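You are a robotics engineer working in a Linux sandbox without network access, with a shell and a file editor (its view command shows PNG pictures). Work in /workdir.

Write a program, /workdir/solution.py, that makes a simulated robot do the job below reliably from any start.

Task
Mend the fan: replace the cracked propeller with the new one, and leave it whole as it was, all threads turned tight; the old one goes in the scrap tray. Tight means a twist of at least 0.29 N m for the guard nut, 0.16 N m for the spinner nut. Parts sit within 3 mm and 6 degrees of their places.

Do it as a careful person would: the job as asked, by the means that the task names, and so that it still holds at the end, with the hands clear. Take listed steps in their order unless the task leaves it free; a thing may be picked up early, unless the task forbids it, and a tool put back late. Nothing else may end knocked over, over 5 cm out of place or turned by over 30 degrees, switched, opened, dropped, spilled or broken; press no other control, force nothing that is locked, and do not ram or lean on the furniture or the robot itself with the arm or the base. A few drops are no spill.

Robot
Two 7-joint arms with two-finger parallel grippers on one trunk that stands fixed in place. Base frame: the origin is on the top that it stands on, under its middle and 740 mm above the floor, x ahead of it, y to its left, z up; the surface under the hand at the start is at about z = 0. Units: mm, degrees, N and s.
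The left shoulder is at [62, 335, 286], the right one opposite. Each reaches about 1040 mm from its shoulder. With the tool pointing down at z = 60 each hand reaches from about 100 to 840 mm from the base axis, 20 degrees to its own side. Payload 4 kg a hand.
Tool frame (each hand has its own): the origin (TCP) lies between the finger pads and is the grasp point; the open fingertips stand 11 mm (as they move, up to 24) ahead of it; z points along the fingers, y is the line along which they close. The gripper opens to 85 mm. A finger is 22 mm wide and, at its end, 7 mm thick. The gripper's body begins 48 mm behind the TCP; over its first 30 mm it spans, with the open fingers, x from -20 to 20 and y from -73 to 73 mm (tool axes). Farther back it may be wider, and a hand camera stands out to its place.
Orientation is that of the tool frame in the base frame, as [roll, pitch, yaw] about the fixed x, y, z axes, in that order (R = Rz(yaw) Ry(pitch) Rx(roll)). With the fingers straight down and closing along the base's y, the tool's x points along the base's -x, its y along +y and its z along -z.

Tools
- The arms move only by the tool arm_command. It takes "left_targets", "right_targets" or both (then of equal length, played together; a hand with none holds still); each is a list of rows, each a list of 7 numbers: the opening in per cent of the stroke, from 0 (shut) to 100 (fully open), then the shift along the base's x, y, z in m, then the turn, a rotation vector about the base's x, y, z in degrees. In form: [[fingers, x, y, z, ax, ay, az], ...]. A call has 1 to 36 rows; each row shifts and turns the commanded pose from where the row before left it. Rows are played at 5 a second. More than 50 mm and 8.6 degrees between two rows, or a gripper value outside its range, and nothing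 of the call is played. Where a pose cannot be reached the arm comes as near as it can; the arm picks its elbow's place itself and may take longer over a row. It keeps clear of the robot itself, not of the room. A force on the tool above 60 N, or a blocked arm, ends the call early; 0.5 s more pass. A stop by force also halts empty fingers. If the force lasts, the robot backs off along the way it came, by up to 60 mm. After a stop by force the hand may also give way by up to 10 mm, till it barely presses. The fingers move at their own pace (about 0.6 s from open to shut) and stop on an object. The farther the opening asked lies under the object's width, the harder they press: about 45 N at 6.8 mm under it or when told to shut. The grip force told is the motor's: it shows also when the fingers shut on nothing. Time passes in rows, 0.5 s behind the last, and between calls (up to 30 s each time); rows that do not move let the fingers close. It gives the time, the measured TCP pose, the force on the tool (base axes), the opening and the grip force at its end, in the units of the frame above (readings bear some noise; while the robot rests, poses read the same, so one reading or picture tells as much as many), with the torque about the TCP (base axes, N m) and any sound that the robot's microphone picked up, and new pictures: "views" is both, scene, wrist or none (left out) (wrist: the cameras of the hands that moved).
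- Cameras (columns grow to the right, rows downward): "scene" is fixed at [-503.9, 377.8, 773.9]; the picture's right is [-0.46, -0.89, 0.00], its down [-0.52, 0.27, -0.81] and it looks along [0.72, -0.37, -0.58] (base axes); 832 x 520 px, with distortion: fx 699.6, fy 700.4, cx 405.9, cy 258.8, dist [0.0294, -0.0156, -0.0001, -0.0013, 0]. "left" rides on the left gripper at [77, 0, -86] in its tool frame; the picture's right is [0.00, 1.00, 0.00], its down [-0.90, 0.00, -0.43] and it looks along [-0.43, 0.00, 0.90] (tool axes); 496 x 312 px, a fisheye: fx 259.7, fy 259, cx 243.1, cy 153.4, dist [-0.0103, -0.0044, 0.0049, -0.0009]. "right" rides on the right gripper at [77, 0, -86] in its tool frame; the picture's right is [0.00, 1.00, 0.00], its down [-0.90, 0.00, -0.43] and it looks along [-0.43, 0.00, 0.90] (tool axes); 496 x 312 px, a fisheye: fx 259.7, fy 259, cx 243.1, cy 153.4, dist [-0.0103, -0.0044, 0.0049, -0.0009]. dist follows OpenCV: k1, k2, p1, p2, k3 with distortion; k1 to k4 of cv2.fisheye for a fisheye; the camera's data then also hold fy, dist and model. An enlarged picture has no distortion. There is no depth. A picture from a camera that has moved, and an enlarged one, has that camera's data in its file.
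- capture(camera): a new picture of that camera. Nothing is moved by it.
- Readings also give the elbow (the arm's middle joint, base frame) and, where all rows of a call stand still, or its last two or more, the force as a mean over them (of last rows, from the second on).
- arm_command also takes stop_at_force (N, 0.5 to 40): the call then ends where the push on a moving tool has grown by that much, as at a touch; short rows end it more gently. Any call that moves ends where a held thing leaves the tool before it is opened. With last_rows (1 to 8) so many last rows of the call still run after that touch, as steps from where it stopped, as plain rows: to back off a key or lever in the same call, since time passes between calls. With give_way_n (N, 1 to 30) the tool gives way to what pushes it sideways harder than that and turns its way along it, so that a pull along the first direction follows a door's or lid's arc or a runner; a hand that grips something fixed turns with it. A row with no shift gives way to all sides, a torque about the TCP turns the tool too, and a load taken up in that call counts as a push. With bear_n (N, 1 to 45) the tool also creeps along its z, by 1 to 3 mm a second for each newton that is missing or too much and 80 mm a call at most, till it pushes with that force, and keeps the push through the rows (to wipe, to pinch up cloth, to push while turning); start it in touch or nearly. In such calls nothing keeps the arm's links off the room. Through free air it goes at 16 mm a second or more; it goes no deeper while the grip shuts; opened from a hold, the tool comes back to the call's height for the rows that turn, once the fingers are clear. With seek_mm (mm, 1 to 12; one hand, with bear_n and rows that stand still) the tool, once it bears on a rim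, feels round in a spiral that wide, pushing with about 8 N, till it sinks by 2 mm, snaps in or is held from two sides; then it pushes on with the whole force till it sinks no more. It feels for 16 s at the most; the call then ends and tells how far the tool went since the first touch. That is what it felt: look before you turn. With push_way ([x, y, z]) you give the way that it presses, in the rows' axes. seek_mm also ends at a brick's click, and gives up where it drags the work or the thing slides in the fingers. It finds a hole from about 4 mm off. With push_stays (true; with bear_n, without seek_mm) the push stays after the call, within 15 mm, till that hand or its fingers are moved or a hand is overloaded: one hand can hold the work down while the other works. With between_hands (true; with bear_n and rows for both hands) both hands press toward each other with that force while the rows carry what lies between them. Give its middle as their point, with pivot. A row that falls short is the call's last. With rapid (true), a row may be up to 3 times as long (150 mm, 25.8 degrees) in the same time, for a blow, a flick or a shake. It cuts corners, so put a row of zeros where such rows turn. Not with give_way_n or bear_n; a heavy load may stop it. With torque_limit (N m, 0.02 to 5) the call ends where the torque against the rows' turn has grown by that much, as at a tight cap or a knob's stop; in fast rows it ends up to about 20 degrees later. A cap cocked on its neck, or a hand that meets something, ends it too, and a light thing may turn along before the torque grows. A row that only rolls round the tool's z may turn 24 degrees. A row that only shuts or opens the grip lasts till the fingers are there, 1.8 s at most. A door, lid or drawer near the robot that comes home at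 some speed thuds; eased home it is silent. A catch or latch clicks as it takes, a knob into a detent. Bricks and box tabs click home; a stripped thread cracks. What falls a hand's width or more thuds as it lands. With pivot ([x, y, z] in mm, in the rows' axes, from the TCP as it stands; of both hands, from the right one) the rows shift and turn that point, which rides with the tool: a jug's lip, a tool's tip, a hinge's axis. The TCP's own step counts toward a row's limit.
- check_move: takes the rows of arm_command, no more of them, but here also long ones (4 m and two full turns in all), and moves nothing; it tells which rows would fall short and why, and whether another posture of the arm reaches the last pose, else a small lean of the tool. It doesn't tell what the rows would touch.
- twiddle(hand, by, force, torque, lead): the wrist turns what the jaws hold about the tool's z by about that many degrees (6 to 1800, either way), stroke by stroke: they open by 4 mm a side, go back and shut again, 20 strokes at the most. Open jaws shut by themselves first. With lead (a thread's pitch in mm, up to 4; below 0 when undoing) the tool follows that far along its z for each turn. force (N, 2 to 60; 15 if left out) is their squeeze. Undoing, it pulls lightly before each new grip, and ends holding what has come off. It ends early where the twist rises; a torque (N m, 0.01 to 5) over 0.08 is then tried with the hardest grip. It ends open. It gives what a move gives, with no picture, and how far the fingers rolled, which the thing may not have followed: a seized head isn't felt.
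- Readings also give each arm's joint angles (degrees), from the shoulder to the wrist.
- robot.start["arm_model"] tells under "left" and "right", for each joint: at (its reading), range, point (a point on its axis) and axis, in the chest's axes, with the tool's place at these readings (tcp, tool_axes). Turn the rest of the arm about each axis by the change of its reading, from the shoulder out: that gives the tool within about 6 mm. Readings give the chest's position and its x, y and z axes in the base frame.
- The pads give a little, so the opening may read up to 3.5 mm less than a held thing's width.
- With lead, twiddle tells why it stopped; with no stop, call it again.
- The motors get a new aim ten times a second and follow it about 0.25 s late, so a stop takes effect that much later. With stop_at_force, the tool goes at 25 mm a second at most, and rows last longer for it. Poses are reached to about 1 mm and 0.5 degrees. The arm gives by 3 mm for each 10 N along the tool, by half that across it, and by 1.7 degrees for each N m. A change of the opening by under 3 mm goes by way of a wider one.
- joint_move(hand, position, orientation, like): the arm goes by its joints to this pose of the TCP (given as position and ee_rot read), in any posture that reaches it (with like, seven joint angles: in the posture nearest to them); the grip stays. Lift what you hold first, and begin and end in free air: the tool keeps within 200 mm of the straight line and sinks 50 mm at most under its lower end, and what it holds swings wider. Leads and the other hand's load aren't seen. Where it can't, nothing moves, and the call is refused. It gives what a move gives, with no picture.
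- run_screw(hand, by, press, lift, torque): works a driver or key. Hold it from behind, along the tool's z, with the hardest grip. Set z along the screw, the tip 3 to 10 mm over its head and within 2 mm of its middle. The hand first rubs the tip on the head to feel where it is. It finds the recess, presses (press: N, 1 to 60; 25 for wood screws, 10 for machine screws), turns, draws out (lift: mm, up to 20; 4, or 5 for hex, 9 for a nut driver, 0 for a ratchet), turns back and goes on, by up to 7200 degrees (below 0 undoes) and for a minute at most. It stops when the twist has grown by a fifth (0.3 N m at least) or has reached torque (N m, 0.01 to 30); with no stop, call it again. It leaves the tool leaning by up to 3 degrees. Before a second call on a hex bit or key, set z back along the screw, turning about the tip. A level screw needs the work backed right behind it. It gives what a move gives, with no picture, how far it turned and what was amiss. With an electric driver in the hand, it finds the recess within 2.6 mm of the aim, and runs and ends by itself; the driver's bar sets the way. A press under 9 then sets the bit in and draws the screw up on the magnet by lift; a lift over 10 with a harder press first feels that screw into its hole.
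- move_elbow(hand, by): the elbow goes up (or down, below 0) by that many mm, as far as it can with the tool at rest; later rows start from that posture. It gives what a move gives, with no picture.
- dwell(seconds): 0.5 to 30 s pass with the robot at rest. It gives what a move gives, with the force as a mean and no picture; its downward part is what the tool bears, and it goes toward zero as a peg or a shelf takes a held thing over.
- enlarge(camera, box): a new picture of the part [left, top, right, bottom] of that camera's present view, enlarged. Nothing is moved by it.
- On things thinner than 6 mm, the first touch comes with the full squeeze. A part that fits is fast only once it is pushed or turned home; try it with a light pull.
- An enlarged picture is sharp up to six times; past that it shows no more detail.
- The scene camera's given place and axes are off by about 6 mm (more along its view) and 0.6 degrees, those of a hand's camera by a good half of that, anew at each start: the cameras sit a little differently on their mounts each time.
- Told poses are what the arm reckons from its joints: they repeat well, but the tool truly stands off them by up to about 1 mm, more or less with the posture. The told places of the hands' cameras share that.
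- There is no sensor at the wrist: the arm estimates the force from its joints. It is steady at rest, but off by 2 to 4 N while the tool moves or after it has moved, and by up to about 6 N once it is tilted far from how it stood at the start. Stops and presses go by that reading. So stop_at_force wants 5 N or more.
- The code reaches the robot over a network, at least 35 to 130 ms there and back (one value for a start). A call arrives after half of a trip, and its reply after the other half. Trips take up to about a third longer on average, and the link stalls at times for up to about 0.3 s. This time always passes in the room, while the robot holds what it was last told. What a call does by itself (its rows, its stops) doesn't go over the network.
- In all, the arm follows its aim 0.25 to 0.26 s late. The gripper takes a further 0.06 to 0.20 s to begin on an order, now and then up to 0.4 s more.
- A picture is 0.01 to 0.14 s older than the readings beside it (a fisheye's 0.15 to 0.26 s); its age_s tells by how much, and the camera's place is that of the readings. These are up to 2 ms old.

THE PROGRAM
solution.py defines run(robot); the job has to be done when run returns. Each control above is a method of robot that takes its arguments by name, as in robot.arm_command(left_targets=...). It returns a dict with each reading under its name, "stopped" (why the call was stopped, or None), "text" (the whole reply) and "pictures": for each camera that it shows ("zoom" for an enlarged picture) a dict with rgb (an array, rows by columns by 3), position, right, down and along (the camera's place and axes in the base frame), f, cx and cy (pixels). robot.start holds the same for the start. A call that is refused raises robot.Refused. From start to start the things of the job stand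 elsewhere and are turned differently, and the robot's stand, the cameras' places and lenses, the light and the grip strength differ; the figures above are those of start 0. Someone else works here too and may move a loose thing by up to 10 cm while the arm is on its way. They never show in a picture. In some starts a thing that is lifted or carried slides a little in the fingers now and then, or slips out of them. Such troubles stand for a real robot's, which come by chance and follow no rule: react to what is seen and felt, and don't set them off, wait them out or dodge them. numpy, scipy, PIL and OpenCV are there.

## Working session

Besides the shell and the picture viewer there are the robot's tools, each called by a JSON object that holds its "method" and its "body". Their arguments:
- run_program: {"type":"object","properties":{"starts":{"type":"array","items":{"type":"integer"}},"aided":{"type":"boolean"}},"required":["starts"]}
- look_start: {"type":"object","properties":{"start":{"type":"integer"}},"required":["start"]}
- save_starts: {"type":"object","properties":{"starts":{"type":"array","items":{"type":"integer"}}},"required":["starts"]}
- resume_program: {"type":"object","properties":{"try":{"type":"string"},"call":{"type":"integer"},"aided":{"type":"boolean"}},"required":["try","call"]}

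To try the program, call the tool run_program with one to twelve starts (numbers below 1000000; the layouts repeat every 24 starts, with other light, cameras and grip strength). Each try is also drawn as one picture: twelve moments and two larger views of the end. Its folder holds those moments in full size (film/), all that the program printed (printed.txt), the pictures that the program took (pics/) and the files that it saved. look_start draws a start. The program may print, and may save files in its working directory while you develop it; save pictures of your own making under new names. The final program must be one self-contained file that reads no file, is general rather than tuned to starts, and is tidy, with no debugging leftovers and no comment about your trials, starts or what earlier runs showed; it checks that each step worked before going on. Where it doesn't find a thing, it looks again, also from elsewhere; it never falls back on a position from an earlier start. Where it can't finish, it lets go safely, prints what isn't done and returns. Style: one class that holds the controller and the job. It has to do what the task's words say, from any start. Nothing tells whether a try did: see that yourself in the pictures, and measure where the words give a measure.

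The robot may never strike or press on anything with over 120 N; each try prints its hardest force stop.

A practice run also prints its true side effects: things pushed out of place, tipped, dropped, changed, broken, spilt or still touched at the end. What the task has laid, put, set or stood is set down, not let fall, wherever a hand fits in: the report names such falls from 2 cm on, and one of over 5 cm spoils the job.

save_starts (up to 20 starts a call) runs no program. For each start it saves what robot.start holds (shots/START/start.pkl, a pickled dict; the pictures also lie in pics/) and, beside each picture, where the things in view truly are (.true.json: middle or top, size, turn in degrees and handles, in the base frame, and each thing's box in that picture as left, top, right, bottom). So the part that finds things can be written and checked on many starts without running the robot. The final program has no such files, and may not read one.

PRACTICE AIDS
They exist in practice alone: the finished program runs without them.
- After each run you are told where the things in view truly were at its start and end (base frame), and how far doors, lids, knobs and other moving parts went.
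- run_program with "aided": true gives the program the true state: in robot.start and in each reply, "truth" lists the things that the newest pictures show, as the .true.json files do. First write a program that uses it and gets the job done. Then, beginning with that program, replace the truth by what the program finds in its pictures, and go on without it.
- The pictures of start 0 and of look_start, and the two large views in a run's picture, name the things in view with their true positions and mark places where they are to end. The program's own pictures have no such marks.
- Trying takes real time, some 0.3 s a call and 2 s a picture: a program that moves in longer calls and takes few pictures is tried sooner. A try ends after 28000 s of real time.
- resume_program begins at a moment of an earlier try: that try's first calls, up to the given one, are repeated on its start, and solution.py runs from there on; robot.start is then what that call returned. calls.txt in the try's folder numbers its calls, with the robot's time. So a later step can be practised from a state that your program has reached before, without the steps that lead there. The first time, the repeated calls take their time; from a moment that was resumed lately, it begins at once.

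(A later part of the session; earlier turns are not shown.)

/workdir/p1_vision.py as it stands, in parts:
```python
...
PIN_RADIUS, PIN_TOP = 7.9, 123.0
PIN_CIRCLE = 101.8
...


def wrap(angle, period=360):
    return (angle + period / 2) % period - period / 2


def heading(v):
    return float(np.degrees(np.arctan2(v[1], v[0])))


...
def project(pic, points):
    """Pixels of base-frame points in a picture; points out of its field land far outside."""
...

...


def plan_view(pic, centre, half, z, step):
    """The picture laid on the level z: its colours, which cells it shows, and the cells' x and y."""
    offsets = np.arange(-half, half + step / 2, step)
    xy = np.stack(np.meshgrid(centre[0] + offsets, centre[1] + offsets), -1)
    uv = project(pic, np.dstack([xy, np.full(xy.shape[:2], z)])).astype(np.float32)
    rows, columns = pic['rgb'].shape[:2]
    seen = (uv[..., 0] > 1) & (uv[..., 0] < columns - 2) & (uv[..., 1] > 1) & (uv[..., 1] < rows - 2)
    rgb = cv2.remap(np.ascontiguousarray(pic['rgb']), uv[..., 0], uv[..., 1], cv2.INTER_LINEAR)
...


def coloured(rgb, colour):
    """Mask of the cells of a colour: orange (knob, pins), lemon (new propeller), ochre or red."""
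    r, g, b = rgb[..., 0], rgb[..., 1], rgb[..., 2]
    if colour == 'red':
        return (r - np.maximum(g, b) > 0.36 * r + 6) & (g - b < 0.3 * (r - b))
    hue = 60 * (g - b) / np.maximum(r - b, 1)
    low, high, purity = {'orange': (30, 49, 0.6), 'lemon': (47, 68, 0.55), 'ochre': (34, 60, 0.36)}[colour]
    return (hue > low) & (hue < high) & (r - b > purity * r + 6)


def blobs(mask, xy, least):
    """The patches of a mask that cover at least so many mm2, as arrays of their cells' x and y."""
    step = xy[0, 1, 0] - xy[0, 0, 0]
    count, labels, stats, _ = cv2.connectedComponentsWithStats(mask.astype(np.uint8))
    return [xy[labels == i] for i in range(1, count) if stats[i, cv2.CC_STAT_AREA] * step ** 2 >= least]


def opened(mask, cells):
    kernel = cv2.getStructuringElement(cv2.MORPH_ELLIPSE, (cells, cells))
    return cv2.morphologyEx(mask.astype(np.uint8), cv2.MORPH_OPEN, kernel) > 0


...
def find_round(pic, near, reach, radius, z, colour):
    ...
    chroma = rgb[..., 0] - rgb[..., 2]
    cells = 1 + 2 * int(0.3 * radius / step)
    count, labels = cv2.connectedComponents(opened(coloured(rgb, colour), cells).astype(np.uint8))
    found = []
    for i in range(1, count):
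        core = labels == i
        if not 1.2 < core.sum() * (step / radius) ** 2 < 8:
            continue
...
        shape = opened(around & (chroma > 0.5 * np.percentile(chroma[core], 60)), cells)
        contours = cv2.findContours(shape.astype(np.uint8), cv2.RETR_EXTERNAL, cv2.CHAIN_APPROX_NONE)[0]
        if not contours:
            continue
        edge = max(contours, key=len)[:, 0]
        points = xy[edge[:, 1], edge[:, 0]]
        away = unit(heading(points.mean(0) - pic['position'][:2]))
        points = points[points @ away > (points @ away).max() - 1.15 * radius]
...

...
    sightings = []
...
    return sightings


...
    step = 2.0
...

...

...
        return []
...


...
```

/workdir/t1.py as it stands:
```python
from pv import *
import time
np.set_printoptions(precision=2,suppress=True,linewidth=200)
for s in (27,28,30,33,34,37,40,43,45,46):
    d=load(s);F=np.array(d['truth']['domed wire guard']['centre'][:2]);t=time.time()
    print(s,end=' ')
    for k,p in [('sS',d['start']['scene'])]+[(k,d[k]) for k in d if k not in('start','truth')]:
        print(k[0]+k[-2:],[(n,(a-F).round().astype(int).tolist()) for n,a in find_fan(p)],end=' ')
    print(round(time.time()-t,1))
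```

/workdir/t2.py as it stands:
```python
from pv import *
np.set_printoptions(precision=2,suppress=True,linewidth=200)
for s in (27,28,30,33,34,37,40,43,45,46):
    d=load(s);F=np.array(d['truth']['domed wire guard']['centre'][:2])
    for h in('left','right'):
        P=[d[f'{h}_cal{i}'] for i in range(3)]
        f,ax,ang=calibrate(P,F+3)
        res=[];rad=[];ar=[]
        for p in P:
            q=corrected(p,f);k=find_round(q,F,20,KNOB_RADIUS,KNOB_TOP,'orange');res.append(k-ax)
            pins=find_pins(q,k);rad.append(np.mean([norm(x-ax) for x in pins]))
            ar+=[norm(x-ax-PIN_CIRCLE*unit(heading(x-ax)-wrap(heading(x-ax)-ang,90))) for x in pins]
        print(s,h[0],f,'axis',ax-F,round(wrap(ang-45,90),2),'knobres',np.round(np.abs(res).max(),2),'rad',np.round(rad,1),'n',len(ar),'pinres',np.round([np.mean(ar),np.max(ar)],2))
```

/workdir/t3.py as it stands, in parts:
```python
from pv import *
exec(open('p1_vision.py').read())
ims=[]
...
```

View /workdir/v/a.png

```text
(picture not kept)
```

```bash
cd /workdir; python3 - <<'E'
s=open('p1_vision.py').read()
s=s.replace("around = cv2.dilate(core.astype(np.uint8), np.ones((cells // 2 + 1,) * 2)) > 0","around = cv2.dilate(core.astype(np.uint8), np.ones((3, 3))) > 0")
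s=s.replace("def plan_view(",'''def white_balance(rgb):
    """Gains that turn a picture's pale parts grey."""
    pixels = rgb.reshape(-1, 3).astype(np.float32)
    top = pixels.max(1)
    pale = pixels[(top > 90) & (top < 250) & (np.ptp(pixels, axis=1) < 0.25 * top)]
    grey = np.median(pale / pale.mean(1, keepdims=True), axis=0) if len(pale) > 500 else np.ones(3)
    return (1 / grey).astype(np.float32)


def plan_view(''')
s=s.replace("return rgb.astype(np.float32) * seen[..., None], seen, xy","return rgb * pic['gains'] * seen[..., None], seen, xy")
s+='''

def find_tray(pic, near, reach):
    """Sightings of the red scrap tray: (how whole it shows, middle)."""
    rgb, _, xy = plan_view(pic, near, reach + 150, 25, 3.0)
    sightings = []
    for patch in blobs(opened(coloured(rgb, 'red'), 3), xy, 9000):
        middle, sides, _ = cv2.minAreaRect(patch.astype(np.float32))
        if max(sides) < 1.3 * TRAY_SIDE:
            sightings.append((1 - max(abs(side / TRAY_SIDE - 1) for side in sides), np.array(middle)))
    return sightings


def find_propellers(pic, near, reach, colour, base=0.0):
    """Sightings of a propeller: (how well three even blades show, hub, direction of a blade)."""
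    step = 2.0
    rgb, _, xy = plan_view(pic, near, reach + 100, base + 13, step)
    mask = opened(coloured(rgb, colour), 3).astype(np.float32)
    offsets = np.arange(-100, 101, step)
    x, y = np.meshgrid(offsets, offsets)
    r, angle = np.hypot(x, y), np.arctan2(y, x)
    blades, hub, outside = (r > 28) & (r < 70), r < 14, (r > 86) & (r < 100)

    def mean_over(weights, region):
        return cv2.filter2D(mask, -1, (weights * region / region.sum()).astype(np.float32),
                            borderType=cv2.BORDER_CONSTANT)

    cos, sin = mean_over(np.cos(3 * angle), blades), mean_over(np.sin(3 * angle), blades)
    score = np.hypot(cos, sin) / 0.3 * mean_over(1, hub) - mean_over(1, outside)
    i = np.unravel_index(score.argmax(), score.shape)
    if score[i] < 0.4:
        return []
    return [(float(score[i]), xy[i], heading((cos[i], sin[i])) / 3)]


def plain_table(pic, step, half):
    """Cells round the robot that this picture shows as bare table."""
    rgb, seen, xy = plan_view(pic, (0, 0), half, 0, step)
    uv = project(pic, np.dstack([xy, np.zeros(seen.shape)])).astype(np.float32)
    image = pic['rgb'] * pic['gains']
    light = cv2.GaussianBlur(np.log(image.mean(2) + 8), (0, 0), 1.3)
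    slope = np.hypot(cv2.Sobel(light, cv2.CV_32F, 1, 0), cv2.Sobel(light, cv2.CV_32F, 0, 1)) / 8
    edges = cv2.remap(slope, uv[..., 0], uv[..., 1], cv2.INTER_LINEAR) > 0.018
    pale = (np.ptp(rgb, axis=2) < 0.16 * rgb.max(2)) & (rgb.mean(2) > 85)
    return seen & pale & ~edges, xy
'''
s=s.replace("PIN_CIRCLE = 101.8\n","PIN_CIRCLE = 101.8\nTRAY_SIDE = 192.0\n")
open('p1_vision.py','w').write(s)
E
cat > pv.py <<'E'
import pickle,cv2,numpy as np,sys
exec(open('p1_vision.py').read())
np.set_printoptions(precision=2,suppress=True,linewidth=200)
S=(27,28,30,33,34,37,40,43,45,46)
def load(s):
    d=pickle.load(open(f'runs/015_start{s}/data.pkl','rb'))
    for c,p in d['start'].items(): d['start_'+c]=p
    G={c:white_balance(p['rgb']) for c,p in d['start'].items()}
    for k in d:
        if k not in('start','truth'): d[k]['gains']=G[[c for c in G if c in k][0]]
    return d
E
sed -i '/^exec/d' t1.py t2.py; python3 t2.py | cut -c1-140
cat > t4.py <<'E'
from pv import *
for s in S:
    d=load(s);T=d['truth'];tr=np.array(T['scrap']['top'][:2]);p=T['new propeller'];c=np.array(p['centre'][:2])+Rot.from_euler('z',p['yaw']+90,degrees=True).apply([3,5,0])[:2]
    K=['start_left','start_right','left_front','right_front','left_back','right_back','scene','left_cal0','right_cal0']
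    print(s,'tray',' '.join(f"{k[0]}{k[-2:]}:{q:.2f}{(m-tr).round().astype(int).tolist()}" for k in K for q,m in find_tray(d[k],(200,0),700)).replace(', ',','))
    print('   prop',' '.join(f"{k[0]}{k[-2:]}:{q:.2f}{(m-c).round().astype(int).tolist()}{wrap(a-p['yaw'],120):.0f}" for k in K for q,m,a in find_propellers(d[k],(200,0),700,'lemon')).replace(', ',','))
E
python3 t4.py
```

```text
27 l [-2.95  3.24  1.17 -0.24  0.13  0.13] axis [0.52 0.56] -0.35 knobres 0.39 rad [101.9 101.9 102. ] n 10 pinres [0.55 1.46]
27 r [-0.11  0.84  7.9  -0.63  0.04 -0.  ] axis [-1.34  0.56] 0.34 knobres 0.71 rad [101.5 101.8 102.3] n 11 pinres [0.44 1.31]
28 l [-0.93 -6.22  1.57 -0.23 -0.12 -0.06] axis [-0.91  0.31] -0.47 knobres 0.4 rad [101.4 102.  101.7] n 11 pinres [0.49 1.  ]
28 r [-0.88  0.58 -1.35  0.11  0.1   0.06] axis [0.24 0.46] -0.16 knobres 0.42 rad [101.4 101.6 102.1] n 11 pinres [0.66 1.13]
30 l [-1.78 -2.3  -4.66 -0.51 -0.18 -0.11] axis [0.54 1.09] -0.04 knobres 0.43 rad [101.3 101.9 101.9] n 12 pinres [0.6  0.86]
30 r [ 2.22 -0.96  3.67 -0.19  0.37  0.15] axis [-0.53 -0.42] -0.12 knobres 0.32 rad [101.5 101.7 102.2] n 11 pinres [0.54 0.87]
33 l [ 1.7  -1.01 -3.16 -0.28  0.24  0.12] axis [-1.84 -0.49] -0.32 knobres 1.12 rad [101.4 101.7 102.3] n 9 pinres [0.83 2.9 ]
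33 r [-1.5  -1.17  5.93 -0.28  0.05  0.07] axis [ 0.81 -0.09] -0.27 knobres 0.41 rad [101.4 101.6 102.2] n 10 pinres [0.6  1.21]
34 l [ 2.95  0.44 -4.87  0.06 -1.02 -0.36] axis [ 0.54 -0.82] -0.11 knobres 0.86 rad [101.2 101.8 101.8] n 9 pinres [0.88 1.23]
34 r [-0.75  3.25 -0.65 -0.08  0.09  0.03] axis [-0.85  0.84] -0.06 knobres 0.16 rad [101.4 101.8 102. ] n 10 pinres [0.53 1.18]
37 l [ 2.64  1.52 -0.23 -0.42  0.03 -0.02] axis [ 0.12 -0.65] 0.04 knobres 1.1 rad [101.1 102.3 101.8] n 12 pinres [0.71 1.82]
37 r [-1.   -1.46 -3.61 -0.3   0.52  0.21] axis [0.24 0.16] -0.04 knobres 0.58 rad [101.5 101.6 102.5] n 11 pinres [0.57 1.72]
40 l [ 2.22  2.88 -2.6  -0.37 -0.34 -0.18] axis [0.54 0.57] 0.13 knobres 0.39 rad [101.3 102.  102. ] n 11 pinres [0.57 1.17]
40 r [ 2.06  2.41  5.39 -0.56 -0.02 -0.  ] axis [-1.06  0.36] 0.1 knobres 0.28 rad [101.5 101.5 102.1] n 11 pinres [0.71 1.26]
43 l [ 0.67  2.54 -4.96 -0.28  0.14  0.05] axis [1.37 0.71] 0.17 knobres 0.28 rad [101.6 102.4 102. ] n 10 pinres [0.6  1.62]
43 r [ 2.61 -0.54 -2.11 -0.54  0.14  0.06] axis [-0.09 -0.1 ] -0.16 knobres 0.52 rad [101.6 101.4 102.3] n 11 pinres [0.7 1.4]
45 l [-2.78  1.81  2.96  0.    0.06  0.07] axis [-1.37  0.36] -0.2 knobres 0.52 rad [101.3 101.6 102.2] n 10 pinres [0.58 1.1 ]
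27 tray sft:0.97[-9,9] sht:0.99[-9,0] lnt:0.95[5,4] rnt:0.99[6,5] lck:0.96[6,4] rck:0.98[8,5] sne:0.95[-7,-8] rl0:0.95[2,11]
   prop lnt:0.76[9,4]8 rnt:0.58[13,-4]2 lck:0.73[11,6]7 rck:0.80[13,0]5 sne:1.00[-1,-6]5 rl0:1.01[1,10]6
28 tray sft:0.97[0,0] sht:0.97[0,-3] lnt:0.94[-12,-3] rnt:0.97[2,1] lck:0.91[-15,-13] rck:0.97[2,0] sne:0.81[-13,0] rl0:0.97[-3,4]
   prop lnt:0.97[-14,-2]6 rnt:0.59[10,0]7 lck:0.92[-20,-16]5 rck:0.63[14,0]5 sne:1.01[-2,-14]5 rl0:0.99[0,6]5
30 tray sft:0.97[-1,8] sht:0.99[-1,-5] lnt:0.63[-60,46] rnt:0.99[2,3] rck:0.97[1,3] sne:0.75[15,-24] rl0:0.94[-5,7]
   prop lnt:0.48[3,17]2 rnt:0.69[3,5]5 lck:0.51[-7,19]-0 rck:1.00[5,7]5 sne:1.03[5,-3]5 rl0:0.48[-1,5]6
33 tray sft:0.81[17,-6] sht:1.00[1,3] lnt:0.92[1,16] rnt:0.99[1,-1] lck:0.89[-11,12] rck:0.99[0,-3] sne:0.97[-11,4] rl0:0.95[2,-1]
   prop lnt:0.49[53,15]51 rnt:0.71[9,1]4 rck:0.98[-1,-1]6 sne:0.86[-7,5]4 ll0:0.94[3,1]6 rl0:1.01[-1,3]5
34 tray sft:0.58[1,92] sht:0.52[40,11] lnt:0.95[0,8] rnt:0.95[2,-3] lck:0.94[-2,6] rck:0.97[4,-1] sne:0.96[-14,8] rl0:0.95[-2,12]
   prop lnt:0.96[6,9]6 rnt:0.80[8,-3]7 lck:0.94[2,5]6 rck:0.61[16,-3]6 sne:0.83[-12,9]2 rl0:0.94[2,11]5
37 tray sft:0.43[74,1] sht:0.72[26,1] lnt:0.90[4,9] rnt:0.98[1,4] lck:0.91[7,10] rck:0.98[-2,4] sne:0.91[-8,1] rl0:0.98[-4,6]
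   prop lnt:0.68[9,8]5 rnt:0.58[9,2]5 lck:0.63[5,12]8 rck:0.54[-9,6]10 sne:0.99[-7,-2]5 ll0:0.95[5,-6]5 rl0:0.80[-3,0]6
40 tray sht:0.42[51,-9] lnt:0.94[9,7] rnt:0.97[10,-2] lck:0.94[8,9] rck:1.00[8,1] sne:0.98[5,1] rl0:0.96[0,12]
   prop lnt:0.44[15,15]-4 rnt:0.67[19,-3]5 lck:0.81[13,9]6 rck:0.91[11,-1]6 sne:1.03[3,1]5 rl0:0.85[-1,13]7
43 tray sft:0.98[0,3] sht:0.83[14,2] lnt:0.91[7,14] rnt:0.99[3,4] lck:0.93[6,18] rck:0.99[0,5] sne:0.98[6,17] rl0:0.98[-2,6]
   prop sft:0.67[0,10]6 rck:1.01[4,10]4 rl0:0.66[-2,18]6
45 tray sht:0.51[78,-3] lnt:0.98[-2,0] rnt:0.97[9,-2] lck:0.97[-1,1] rck:0.96[9,-3] sne:0.58[-38,-43] ll0:0.98[-3,-2]
   prop sft:1.00[-5,3]4 sht:1.01[-5,-7]4 lnt:0.87[-1,-1]6 rnt:0.99[5,-1]4 lck:0.94[-3,1]6 rck:0.83[1,3]6 sne:0.93[-19,-5]6 ll0:0.41[3,7]14 rl0:0.90[-3,5]5
46 tray sht:0.99[-1,-5] lnt:0.94[5,8] rnt:0.96[-1,5] lck:0.92[5,9] rck:0.63[7,-22] sne:0.92[3,-11] rl0:0.96[-5,4]
   prop lnt:0.93[5,9]6 rnt:0.82[5,3]7 lck:0.94[7,9]6 rck:0.50[13,1]5 sne:0.53[7,-11]-2 rl0:0.96[-5,5]5Traceback (most recent call last):
  File "/workdir/t2.py", line 7, in <module>
    f,ax,ang=calibrate(P,F+3)
    ^^^^^^^^
TypeError: cannot unpack non-iterable NoneType object
```

```bash
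cd /workdir && ls && cat p1_vision.py && cat devlib.py dev2.py pv.py
```

```text
dev2.py
devlib.py
mk.sh
mk2.sh
mont.py
p1_vision.py
pics
pv.py
runs
shots
solution.py
start0
t1.py
t2.py
t3.py
t4.py
v
"""Mends the cabin fan: swaps its cracked propeller for the new one and rebuilds it."""
import cv2
import numpy as np
from scipy.optimize import least_squares
from scipy.spatial.transform import Rotation as Rot

# Lengths are in mm and angles in degrees. A profile lists (radius, height) of a round part.
KNOB_RADIUS, KNOB_TOP = 21.0, 167.5
PIN_RADIUS, PIN_TOP = 7.9, 123.0
PIN_CIRCLE = 101.8
TRAY_SIDE = 192.0


def wrap(angle, period=360):
    return (angle + period / 2) % period - period / 2


def heading(v):
    return float(np.degrees(np.arctan2(v[1], v[0])))


def unit(angle):
    return np.array([np.cos(np.radians(angle)), np.sin(np.radians(angle))])


def norm(v):
    return float(np.linalg.norm(v))


def at(xy, z):
    return np.array([xy[0], xy[1], z], float)


def down(yaw, tilt=0.0):
    """Fingers down with the camera side towards yaw; tilt swings the fingers to that side."""
    return Rot.from_euler('ZXY', [yaw, 180, tilt], degrees=True)


def project(pic, points):
    """Pixels of base-frame points in a picture; points out of its field land far outside."""
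    q = np.asarray(points, float) - pic['position']
    x, y, z = q @ pic['right'], q @ pic['down'], q @ pic['along']
    r = np.hypot(x, y) + 1e-9
    angle = np.arctan2(r, z)
    k = pic.get('dist')
    if pic.get('model') == 'fisheye':
        gain = angle * (1 + sum(c * angle ** (2 * i + 2) for i, c in enumerate(k))) / r
    else:
        gain = 1 / np.maximum(z, 1e-6)
        if k is not None and len(k):
            gain = gain * (1 + k[0] * (r * gain) ** 2 + k[1] * (r * gain) ** 4)
    uv = np.stack([pic['f'] * gain * x + pic['cx'], pic.get('fy', pic['f']) * gain * y + pic['cy']], -1)
    return np.where((angle < (1.1 if pic.get('model') == 'fisheye' else 0.8))[..., None], uv, -1e4)


def white_balance(rgb):
    """Gains that turn a picture's pale parts grey."""
    pixels = rgb.reshape(-1, 3).astype(np.float32)
    top = pixels.max(1)
    pale = pixels[(top > 90) & (top < 250) & (np.ptp(pixels, axis=1) < 0.25 * top)]
    grey = np.median(pale / pale.mean(1, keepdims=True), axis=0) if len(pale) > 500 else np.ones(3)
    return (1 / grey).astype(np.float32)


def plan_view(pic, centre, half, z, step):
    """The picture laid on the level z: its colours, which cells it shows, and the cells' x and y."""
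    offsets = np.arange(-half, half + step / 2, step)
    xy = np.stack(np.meshgrid(centre[0] + offsets, centre[1] + offsets), -1)
    uv = project(pic, np.dstack([xy, np.full(xy.shape[:2], z)])).astype(np.float32)
    rows, columns = pic['rgb'].shape[:2]
    seen = (uv[..., 0] > 1) & (uv[..., 0] < columns - 2) & (uv[..., 1] > 1) & (uv[..., 1] < rows - 2)
    rgb = cv2.remap(np.ascontiguousarray(pic['rgb']), uv[..., 0], uv[..., 1], cv2.INTER_LINEAR)
    return rgb * pic['gains'] * seen[..., None], seen, xy


def coloured(rgb, colour):
    """Mask of the cells of a colour: orange (knob, pins), lemon (new propeller), ochre or red."""
    r, g, b = rgb[..., 0], rgb[..., 1], rgb[..., 2]
    if colour == 'red':
        return (r - np.maximum(g, b) > 0.36 * r + 6) & (g - b < 0.3 * (r - b))
    hue = 60 * (g - b) / np.maximum(r - b, 1)
    low, high, purity = {'orange': (30, 49, 0.6), 'lemon': (47, 68, 0.55), 'ochre': (34, 60, 0.36)}[colour]
    return (hue > low) & (hue < high) & (r - b > purity * r + 6)


def blobs(mask, xy, least):
    """The patches of a mask that cover at least so many mm2, as arrays of their cells' x and y."""
    step = xy[0, 1, 0] - xy[0, 0, 0]
    count, labels, stats, _ = cv2.connectedComponentsWithStats(mask.astype(np.uint8))
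    return [xy[labels == i] for i in range(1, count) if stats[i, cv2.CC_STAT_AREA] * step ** 2 >= least]


def opened(mask, cells):
    kernel = cv2.getStructuringElement(cv2.MORPH_ELLIPSE, (cells, cells))
    return cv2.morphologyEx(mask.astype(np.uint8), cv2.MORPH_OPEN, kernel) > 0


def fit_circle(points):
    """Middle, radius and median miss of the circle through 2-D points, ignoring stray ones."""
    mean, keep = points.mean(0), np.ones(len(points), bool)
    p = points - mean
    for _ in range(4):
        a, b, c = np.linalg.lstsq(np.column_stack([2 * p[keep], np.ones(keep.sum())]),
                                  (p[keep] ** 2).sum(1), rcond=None)[0]
        radius = np.sqrt(max(c + a * a + b * b, 0))
        miss = abs(np.linalg.norm(p - (a, b), axis=1) - radius)
        keep = miss <= 3 * np.median(miss)
    return mean + (a, b), radius, np.median(miss)


def find_round(pic, near, reach, radius, z, colour):
    """Axis of the upright round part with its top edge on the level z that is nearest to near, or None.

    Only the half of the outline away from the camera is used: the rest is the part's side.
    """
    step = max(radius / 40, reach / 300)
    rgb, seen, xy = plan_view(pic, near, reach + 2.2 * radius, z, step)
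    rgb = cv2.GaussianBlur(rgb, (0, 0), 1)
    chroma = rgb[..., 0] - rgb[..., 2]
    cells = 1 + 2 * int(0.3 * radius / step)
    count, labels = cv2.connectedComponents(opened(coloured(rgb, colour), cells).astype(np.uint8))
    found = []
    for i in range(1, count):
        core = labels == i
        if not 1.2 < core.sum() * (step / radius) ** 2 < 8:
            continue
        around = cv2.dilate(core.astype(np.uint8), np.ones((3, 3))) > 0
        shape = opened(around & (chroma > 0.5 * np.percentile(chroma[core], 60)), cells)
        contours = cv2.findContours(shape.astype(np.uint8), cv2.RETR_EXTERNAL, cv2.CHAIN_APPROX_NONE)[0]
        if not contours:
            continue
        edge = max(contours, key=len)[:, 0]
        points = xy[edge[:, 1], edge[:, 0]]
        away = unit(heading(points.mean(0) - pic['position'][:2]))
        points = points[points @ away > (points @ away).max() - 1.15 * radius]
        if len(points) < 12:
            continue
        axis, size, miss = fit_circle(points)
        whole = seen[around].all()
        if whole and abs(size / radius - 1) < 0.22 and miss < 0.04 * radius and norm(axis - near) < reach:
            found.append(axis)
    return min(found, key=lambda axis: norm(axis - near), default=None)


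def find_pins(pic, axis):
    """The pin heads that stand round the fan's axis."""
    rgb, _, xy = plan_view(pic, axis, PIN_CIRCLE + 30, PIN_TOP, 1.0)
    band = abs(np.linalg.norm(xy - axis, axis=2) - PIN_CIRCLE) < 24
    heads = [find_round(pic, patch.mean(0), 12, PIN_RADIUS, PIN_TOP, 'orange')
             for patch in blobs(opened(coloured(rgb, 'orange') & band, 7), xy, 70)]
    return [head for head in heads if head is not None and abs(norm(head - axis) - PIN_CIRCLE) < 13]


def quarter_turn(angles):
    """Mean of angles that repeat every 90 degrees."""
    return heading(sum(unit(4 * a) for a in angles)) / 4


def find_fan(pic):
    """Sightings of a guard's knob with pins round it: (number of pins, axis)."""
    rgb, _, xy = plan_view(pic, (200, 0), 750, 165, 2.5)
    sightings = []
    for patch in blobs(opened(coloured(rgb, 'orange'), 9), xy, 800):
        axis = find_round(pic, patch.mean(0), 25, KNOB_RADIUS, KNOB_TOP, 'orange')
        if axis is not None:
            sightings.append((len(find_pins(pic, axis)), axis))
    return sightings


def corrected(pic, fault):
    """The picture with its camera shifted and turned by fault, given in the camera's own axes."""
    axes = np.column_stack([pic['right'], pic['down'], pic['along']])
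    turned = axes @ Rot.from_rotvec(fault[3:], degrees=True).as_matrix()
    return {**pic, 'position': pic['position'] + axes @ fault[:3],
            'right': turned[:, 0], 'down': turned[:, 1], 'along': turned[:, 2]}


def calibrate(pics, near):
    """Fits a hand camera's fault and the fan's axis and pin angle to several views of the fan."""
    marks = []
    for pic in pics:
        knob = find_round(pic, near, 30, KNOB_RADIUS, KNOB_TOP, 'orange')
        if knob is None:
            return None
        marks.append((pic, at(knob, KNOB_TOP), None))
        marks += [(pic, at(head, PIN_TOP), heading(head - knob)) for head in find_pins(pic, knob)]
    angles = [angle for _, _, angle in marks if angle is not None]
    if len(angles) < 2 * len(pics):
        return None

    def misses(x):
        out = [x[:3] / 12, x[3:6] / 1.2]
        for pic, point, angle in marks:
            true = corrected(pic, x[:6])
            ray = sum(true[a] * ((point - pic['position']) @ pic[a]) for a in ('right', 'down', 'along'))
            hit = (true['position'] + ray * (point[2] - true['position'][2]) / ray[2])[:2]
            if angle is None:
                out.append(2 * (hit - x[6:8]))
            else:
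                out.append(hit - x[6:8] - PIN_CIRCLE * unit(angle - wrap(angle - x[8], 90)))
        return np.concatenate(out)

    fit = least_squares(misses, [0] * 6 + [*near, quarter_turn(angles)], loss='soft_l1', f_scale=0.5)
    if np.median(abs(fit.fun)) > 0.8:
        return None
    return fit.x[:6], fit.x[6:8], fit.x[8]


def find_tray(pic, near, reach):
    """Sightings of the red scrap tray: (how whole it shows, middle)."""
    rgb, _, xy = plan_view(pic, near, reach + 150, 25, 3.0)
    sightings = []
    for patch in blobs(opened(coloured(rgb, 'red'), 3), xy, 9000):
        middle, sides, _ = cv2.minAreaRect(patch.astype(np.float32))
        if max(sides) < 1.3 * TRAY_SIDE:
            sightings.append((1 - max(abs(side / TRAY_SIDE - 1) for side in sides), np.array(middle)))
    return sightings


def find_propellers(pic, near, reach, colour, base=0.0):
    """Sightings of a propeller: (how well three even blades show, hub, direction of a blade)."""
    step = 2.0
    rgb, _, xy = plan_view(pic, near, reach + 100, base + 13, step)
    mask = opened(coloured(rgb, colour), 3).astype(np.float32)
    offsets = np.arange(-100, 101, step)
    x, y = np.meshgrid(offsets, offsets)
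    r, angle = np.hypot(x, y), np.arctan2(y, x)
    blades, hub, outside = (r > 28) & (r < 70), r < 14, (r > 86) & (r < 100)

    def mean_over(weights, region):
        return cv2.filter2D(mask, -1, (weights * region / region.sum()).astype(np.float32),
                            borderType=cv2.BORDER_CONSTANT)

    cos, sin = mean_over(np.cos(3 * angle), blades), mean_over(np.sin(3 * angle), blades)
    score = np.hypot(cos, sin) / 0.3 * mean_over(1, hub) - mean_over(1, outside)
    i = np.unravel_index(score.argmax(), score.shape)
    if score[i] < 0.4:
        return []
    return [(float(score[i]), xy[i], heading((cos[i], sin[i])) / 3)]


def plain_table(pic, step, half):
    """Cells round the robot that this picture shows as bare table."""
    rgb, seen, xy = plan_view(pic, (0, 0), half, 0, step)
    uv = project(pic, np.dstack([xy, np.zeros(seen.shape)])).astype(np.float32)
    image = pic['rgb'] * pic['gains']
    light = cv2.GaussianBlur(np.log(image.mean(2) + 8), (0, 0), 1.3)
    slope = np.hypot(cv2.Sobel(light, cv2.CV_32F, 1, 0), cv2.Sobel(light, cv2.CV_32F, 0, 1)) / 8
    edges = cv2.remap(slope, uv[..., 0], uv[..., 1], cv2.INTER_LINEAR) > 0.018
    pale = (np.ptp(rgb, axis=2) < 0.16 * rgb.max(2)) & (rgb.mean(2) > 85)
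    return seen & pale & ~edges, xy
import numpy as np, cv2, pickle
from scipy.spatial.transform import Rotation as Rot
np.set_printoptions(precision=2,suppress=True,linewidth=200)
def down(yaw,tilt=0,side=0):
    """fingers down, tool x (camera side) at azimuth yaw; tilt about tool y"""
    return Rot.from_euler('z',yaw,degrees=True)*Rot.from_euler('x',180,degrees=True)*Rot.from_euler('y',tilt,degrees=True)*Rot.from_euler('x',side,degrees=True)
def project(pic,P):
    P=np.atleast_2d(np.asarray(P,float))-np.asarray(pic['position'])
    x,y,z=P@np.asarray(pic['right']),P@np.asarray(pic['down']),P@np.asarray(pic['along'])
    a,b=x/z,y/z
    m=pic.get('model')
    if m=='fisheye':
        r=np.hypot(x,y)+1e-9;t=np.arctan2(r,z);k=pic['dist'];td=t*(1+k[0]*t**2+k[1]*t**4+k[2]*t**6+k[3]*t**8)
        a,b=x/r*td,y/r*td
    elif m=='radial':
        k=pic['dist'];r2=a*a+b*b;s=1+k[0]*r2+k[1]*r2*r2+k[4]*r2**3
        a,b=a*s+2*k[2]*a*b+k[3]*(r2+2*a*a),b*s+k[2]*(r2+2*b*b)+2*k[3]*a*b
    return np.stack([pic['f']*a+pic['cx'],pic.get('fy',pic['f'])*b+pic['cy']],1)
class D:
    def __init__(s,robot):
        s.r=robot;s.last=dict(robot.start);s.g={}
        for h in('left','right'):
            s.g[h]=100 if s.last[h+'_finger_force']<3 and s.last[h+'_gripper_width']>84 else (0 if s.last[h+'_finger_force']>3 else s.last[h+'_gripper_width']/.85)
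        s.n=0;s.full={}
    def call(s,name,**k):
        r=getattr(s.r,name)(**k);s.n+=1
        s.last.update({a:b for a,b in r.items() if a.startswith(('left_','right_','time'))})
        for c,p in (r.get('pictures') or {}).items():
            if c!='zoom': s.full[c]=p
        return r
    def p(s,h): return np.array(s.last[h+'_position'],float)
    def R(s,h): return Rot.from_euler('xyz',s.last[h+'_ee_rot'],degrees=True)
    def show(s,h,r,tag=''):
        L=s.last
        extra=[l for l in r['text'].split('\n') if not l.startswith(('stop','left_','right_','chest','time_s','left joints allow','right joints allow'))]
        print(f"[{s.n}] {tag} t={L['time_s']} {h} p={L[h+'_position']} r={L[h+'_ee_rot']} F={L[h+'_wrist_force']} T={L[h+'_wrist_torque']} w={L[h+'_gripper_width']} ff={L[h+'_finger_force']} stop={str(r.get('stopped'))[:110]}",extra)
    def rows(s,h,p=None,R=None,g=None,step=40,turn=8,yawdir=None):
        p0,R0=s.p(h),s.R(h)
        d=np.zeros(3) if p is None else np.asarray(p,float)-p0
        rv=np.zeros(3) if R is None else (R*R0.inv()).as_rotvec(degrees=True)
        if yawdir and rv[2]*yawdir<0:
            a=np.linalg.norm(rv);rv=rv/a*(a-360)
        n=max(1,int(np.ceil(max(np.linalg.norm(d)/step,np.linalg.norm(rv)/turn))))
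        if g is not None: s.g[h]=g
        return [[float(s.g[h]),*map(float,d/n/1000),*map(float,rv/n)]]*n
    def move(s,h,p=None,R=None,g=None,step=40,turn=8,tag='move',yawdir=None,hold=0,**k):
        rows=s.rows(h,p,R,g,step,turn,yawdir)+[[float(s.g[h]),0,0,0,0,0,0]]*hold
        for i in range(0,len(rows),36):
            r=s.call('arm_command',**{h+'_targets':rows[i:i+36]},**k)
            if r['stopped']:break
        s.show(h,r,tag);return r
    def rel(s,h,d,g=None,step=40,rv=(0,0,0),turn=8,tag='rel',hold=0,**k):
        d=np.asarray(d,float);rv=np.asarray(rv,float)
        n=max(1,int(np.ceil(max(np.linalg.norm(d)/step,np.linalg.norm(rv)/turn))))
        if g is not None:s.g[h]=g
        rows=[[float(s.g[h]),*map(float,d/n/1000),*map(float,rv/n)]]*n+[[float(s.g[h]),0,0,0,0,0,0]]*hold
        for i in range(0,len(rows),36):
            r=s.call('arm_command',**{h+'_targets':rows[i:i+36]},**k)
            if r['stopped']:break
        s.show(h,r,tag);return r
    def grip(s,h,g,n=2,tag='grip'):
        s.g[h]=g
        r=s.call('arm_command',**{h+'_targets':[[float(g),0,0,0,0,0,0]]*n});s.show(h,r,tag);return r
    def jm(s,h,p,R,like=None):
        k={} if like is None else dict(like=list(map(float,like)))
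        r=s.call('joint_move',hand=h,position=list(map(float,p)),orientation=list(map(float,R.as_euler('xyz',degrees=True))),**k);s.show(h,r,'jm');print('   q',s.last[h+'_joint angles']);return r
    def cap(s,c): return s.call('capture',camera=c)['pictures'][c]
    def cam(s,h):
        p=dict(s.full.get(h) or s.r.start['pictures'][h]) if False else dict(f=259.7,fy=259.,cx=243.1,cy=153.4,dist=[0,0,0,0],model='fisheye')
        if h in s.full: p.update({k:s.full[h][k] for k in('f','fy','cx','cy','dist')})
        R=s.R(h)
        p.update(position=s.p(h)+R.apply([77,0,-86]),right=R.apply([0,1,0]),down=R.apply([-.903,0,-.429]),along=R.apply([-.429,0,.903]))
        return p
    def zoom(s,c,P,rad):
        pic=s.cam(c) if c!='scene' else s.full['scene']
        u=project(pic,P)[0];w=rad/np.linalg.norm(np.asarray(P)-pic['position'])*pic['f']
        W,H=(496,312) if c!='scene' else (832,520)
        box=[max(0,u[0]-w*1.59),max(0,u[1]-w),min(W,u[0]+w*1.59),min(H,u[1]+w)]
        r=s.call('enlarge',camera=c,box=[int(round(b)) for b in box]);print(f'[{s.n}] zoom',c,np.round(box),r['text'][-80:]);return r['pictures']['zoom']
    def turnto(s,h,p,yaw):
        """signed base-z turn that gets to yaw at p with joint 7 in range"""
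        b=np.array([60,330 if h=='left' else -330]);az=lambda q:np.degrees(np.arctan2(*(np.asarray(q)[:2]-b)[::-1]))
        x=s.R(h).apply([1,0,0]);y0=np.degrees(np.arctan2(x[1],x[0]))
        w=lambda a:(a+180)%360-180
        sg=1 if h=='right' else -1
        r0=sg*s.last[h+'_joint angles'][6];r1=w(yaw-az(p))
        est=r1-r0+w(az(p)-az(s.p(h)))
        return est+w(yaw-y0-est)
    def go(s,h,p,yaw,tilt=0,side=0,g=None,step=40,tag='go',check=False,**k):
        dz=s.turnto(h,p,yaw);p0,R0=s.p(h),s.R(h);R1=down(yaw,tilt,side)
        rest=(R0.inv()*Rot.from_euler('z',-dz,degrees=True)*R1).as_rotvec(degrees=True)
        dp=np.asarray(p,float)-p0
        n=max(1,int(np.ceil(max(np.linalg.norm(dp)/step,(abs(dz)+np.linalg.norm(rest))/8))))
        if g is not None and not check:s.g[h]=g
        rows=[];prev=R0
        for i in range(1,n+1):
            R=Rot.from_euler('z',dz*i/n,degrees=True)*R0*Rot.from_rotvec(rest*i/n,degrees=True)
            rows.append([float(s.g[h]),*map(float,dp/n/1000),*map(float,(R*prev.inv()).as_rotvec(degrees=True))]);prev=R
        if check: return rows
        for i in range(0,len(rows),36):
            r=s.call('arm_command',**{h+'_targets':rows[i:i+36]},**k)
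            if r['stopped']:break
        s.show(h,r,tag);print('     q',s.last[h+'_joint angles'],s.last[h+'_elbow']);return r
    def truth(s,c,names=None):
        r=s.call('capture',camera=c)
        T=r.get('truth');T=T['things'] if isinstance(T,dict) else T
        for t in T or []:
            if names is None or any(n in t['name'] for n in names): print('     *',t['name'],t.get('centre'),'yaw',t.get('yaw'),'tilt',t.get('tilt'),t.get('foot_top_z'))
        return T
    def settle(s,h,p,R,tol=.2,rtol=.12,n=8):
        for i in range(n):
            e=np.asarray(p,float)-s.p(h);rv=(R*s.R(h).inv()).as_rotvec(degrees=True)
            if np.linalg.norm(e[:2])<tol and abs(e[2])<3*tol and np.linalg.norm(rv)<rtol*1.5:break
            k=1 if i==0 else .7
            m=max(1,int(np.ceil(np.linalg.norm(e)/10)))
            r=s.call('arm_command',**{h+'_targets':[[float(s.g[h]),*map(float,k*e/1000/m),*map(float,k*rv/m)]]*m})
        print('   settle',i,np.asarray(p)-s.p(h),(R*s.R(h).inv()).as_rotvec(degrees=True))
    def pins(s,c):
        T=s.call('capture',camera=c).get('truth');T=T['things'] if isinstance(T,dict) else T
        T=[t for t in T if 'pin' in t['name'] or 'dome' in t['name']]
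        print('      ',' | '.join(f"{t['name'][:3]} {[int(v) for v in t['centre']]} {t['yaw']:.0f} t{t['tilt']}" for t in T));return T
class M(D):
    """moves that keep track of the commanded pose"""
    def __init__(s,robot):
        D.__init__(s,robot);s.aim={h:(s.p(h),s.R(h)) for h in('left','right')}
    def sync(s,h): s.aim[h]=(s.p(h),s.R(h))
    def to(s,h,p=None,R=None,g=None,step=40,tag='to',spin=None,hold=0,**k):
        p0,R0=s.aim[h];p=p0 if p is None else np.asarray(p,float);R=R0 if R is None else R
        if g is not None:s.g[h]=g
        Z=Rot.from_euler('z',spin or 0,degrees=True)
        rest=((Z*R0).inv()*R).as_rotvec(degrees=True)
        n=max(1,int(np.ceil(max(np.linalg.norm(p-p0)/step,(abs(spin or 0)+np.linalg.norm(rest))/8))))
        rows=[];prev=R0
        for i in range(1,n+1):
            Q=Rot.from_euler('z',(spin or 0)*i/n,degrees=True)*R0*Rot.from_rotvec(rest*i/n,degrees=True)
            rows.append([float(s.g[h]),*map(float,(p-p0)/n/1000),*map(float,(Q*prev.inv()).as_rotvec(degrees=True))]);prev=Q
        rows+=[[float(s.g[h]),0,0,0,0,0,0]]*hold
        for i in range(0,len(rows),36):
            r=s.call('arm_command',**{h+'_targets':rows[i:i+36]},**k)
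            if r['stopped']:break
        s.aim[h]=(p,R)
        s.show(h,r,tag);print('      err',s.p(h)-p,(s.R(h)*R.inv()).as_rotvec(degrees=True),'q',s.last[h+'_joint angles'],s.last[h+'_elbow'])
        if r['stopped']:s.sync(h)
        return r
    def fly(s,h,p,R,**k):
        x=R.apply([1,0,0]);yaw=np.degrees(np.arctan2(x[1],x[0]))
        return s.to(h,p,R,spin=s.turnto(h,p,yaw),**k)
    def along(s,h,d,**k):
        p,R=s.aim[h];return s.to(h,p+R.apply(d),**k)
def frame(x,z):
    x=np.array(x,float);z=np.array(z,float);x/=np.linalg.norm(x);z/=np.linalg.norm(z)
    return Rot.from_matrix(np.stack([x,np.cross(z,x),z],1))
import pickle,cv2,numpy as np,sys
exec(open('p1_vision.py').read())
np.set_printoptions(precision=2,suppress=True,linewidth=200)
S=(27,28,30,33,34,37,40,43,45,46)
def load(s):
    d=pickle.load(open(f'runs/015_start{s}/data.pkl','rb'))
    for c,p in d['start'].items(): d['start_'+c]=p
    G={c:white_balance(p['rgb']) for c,p in d['start'].items()}
    for k in d:
        if k not in('start','truth'): d[k]['gains']=G[[c for c in G if c in k][0]]
    return d
```

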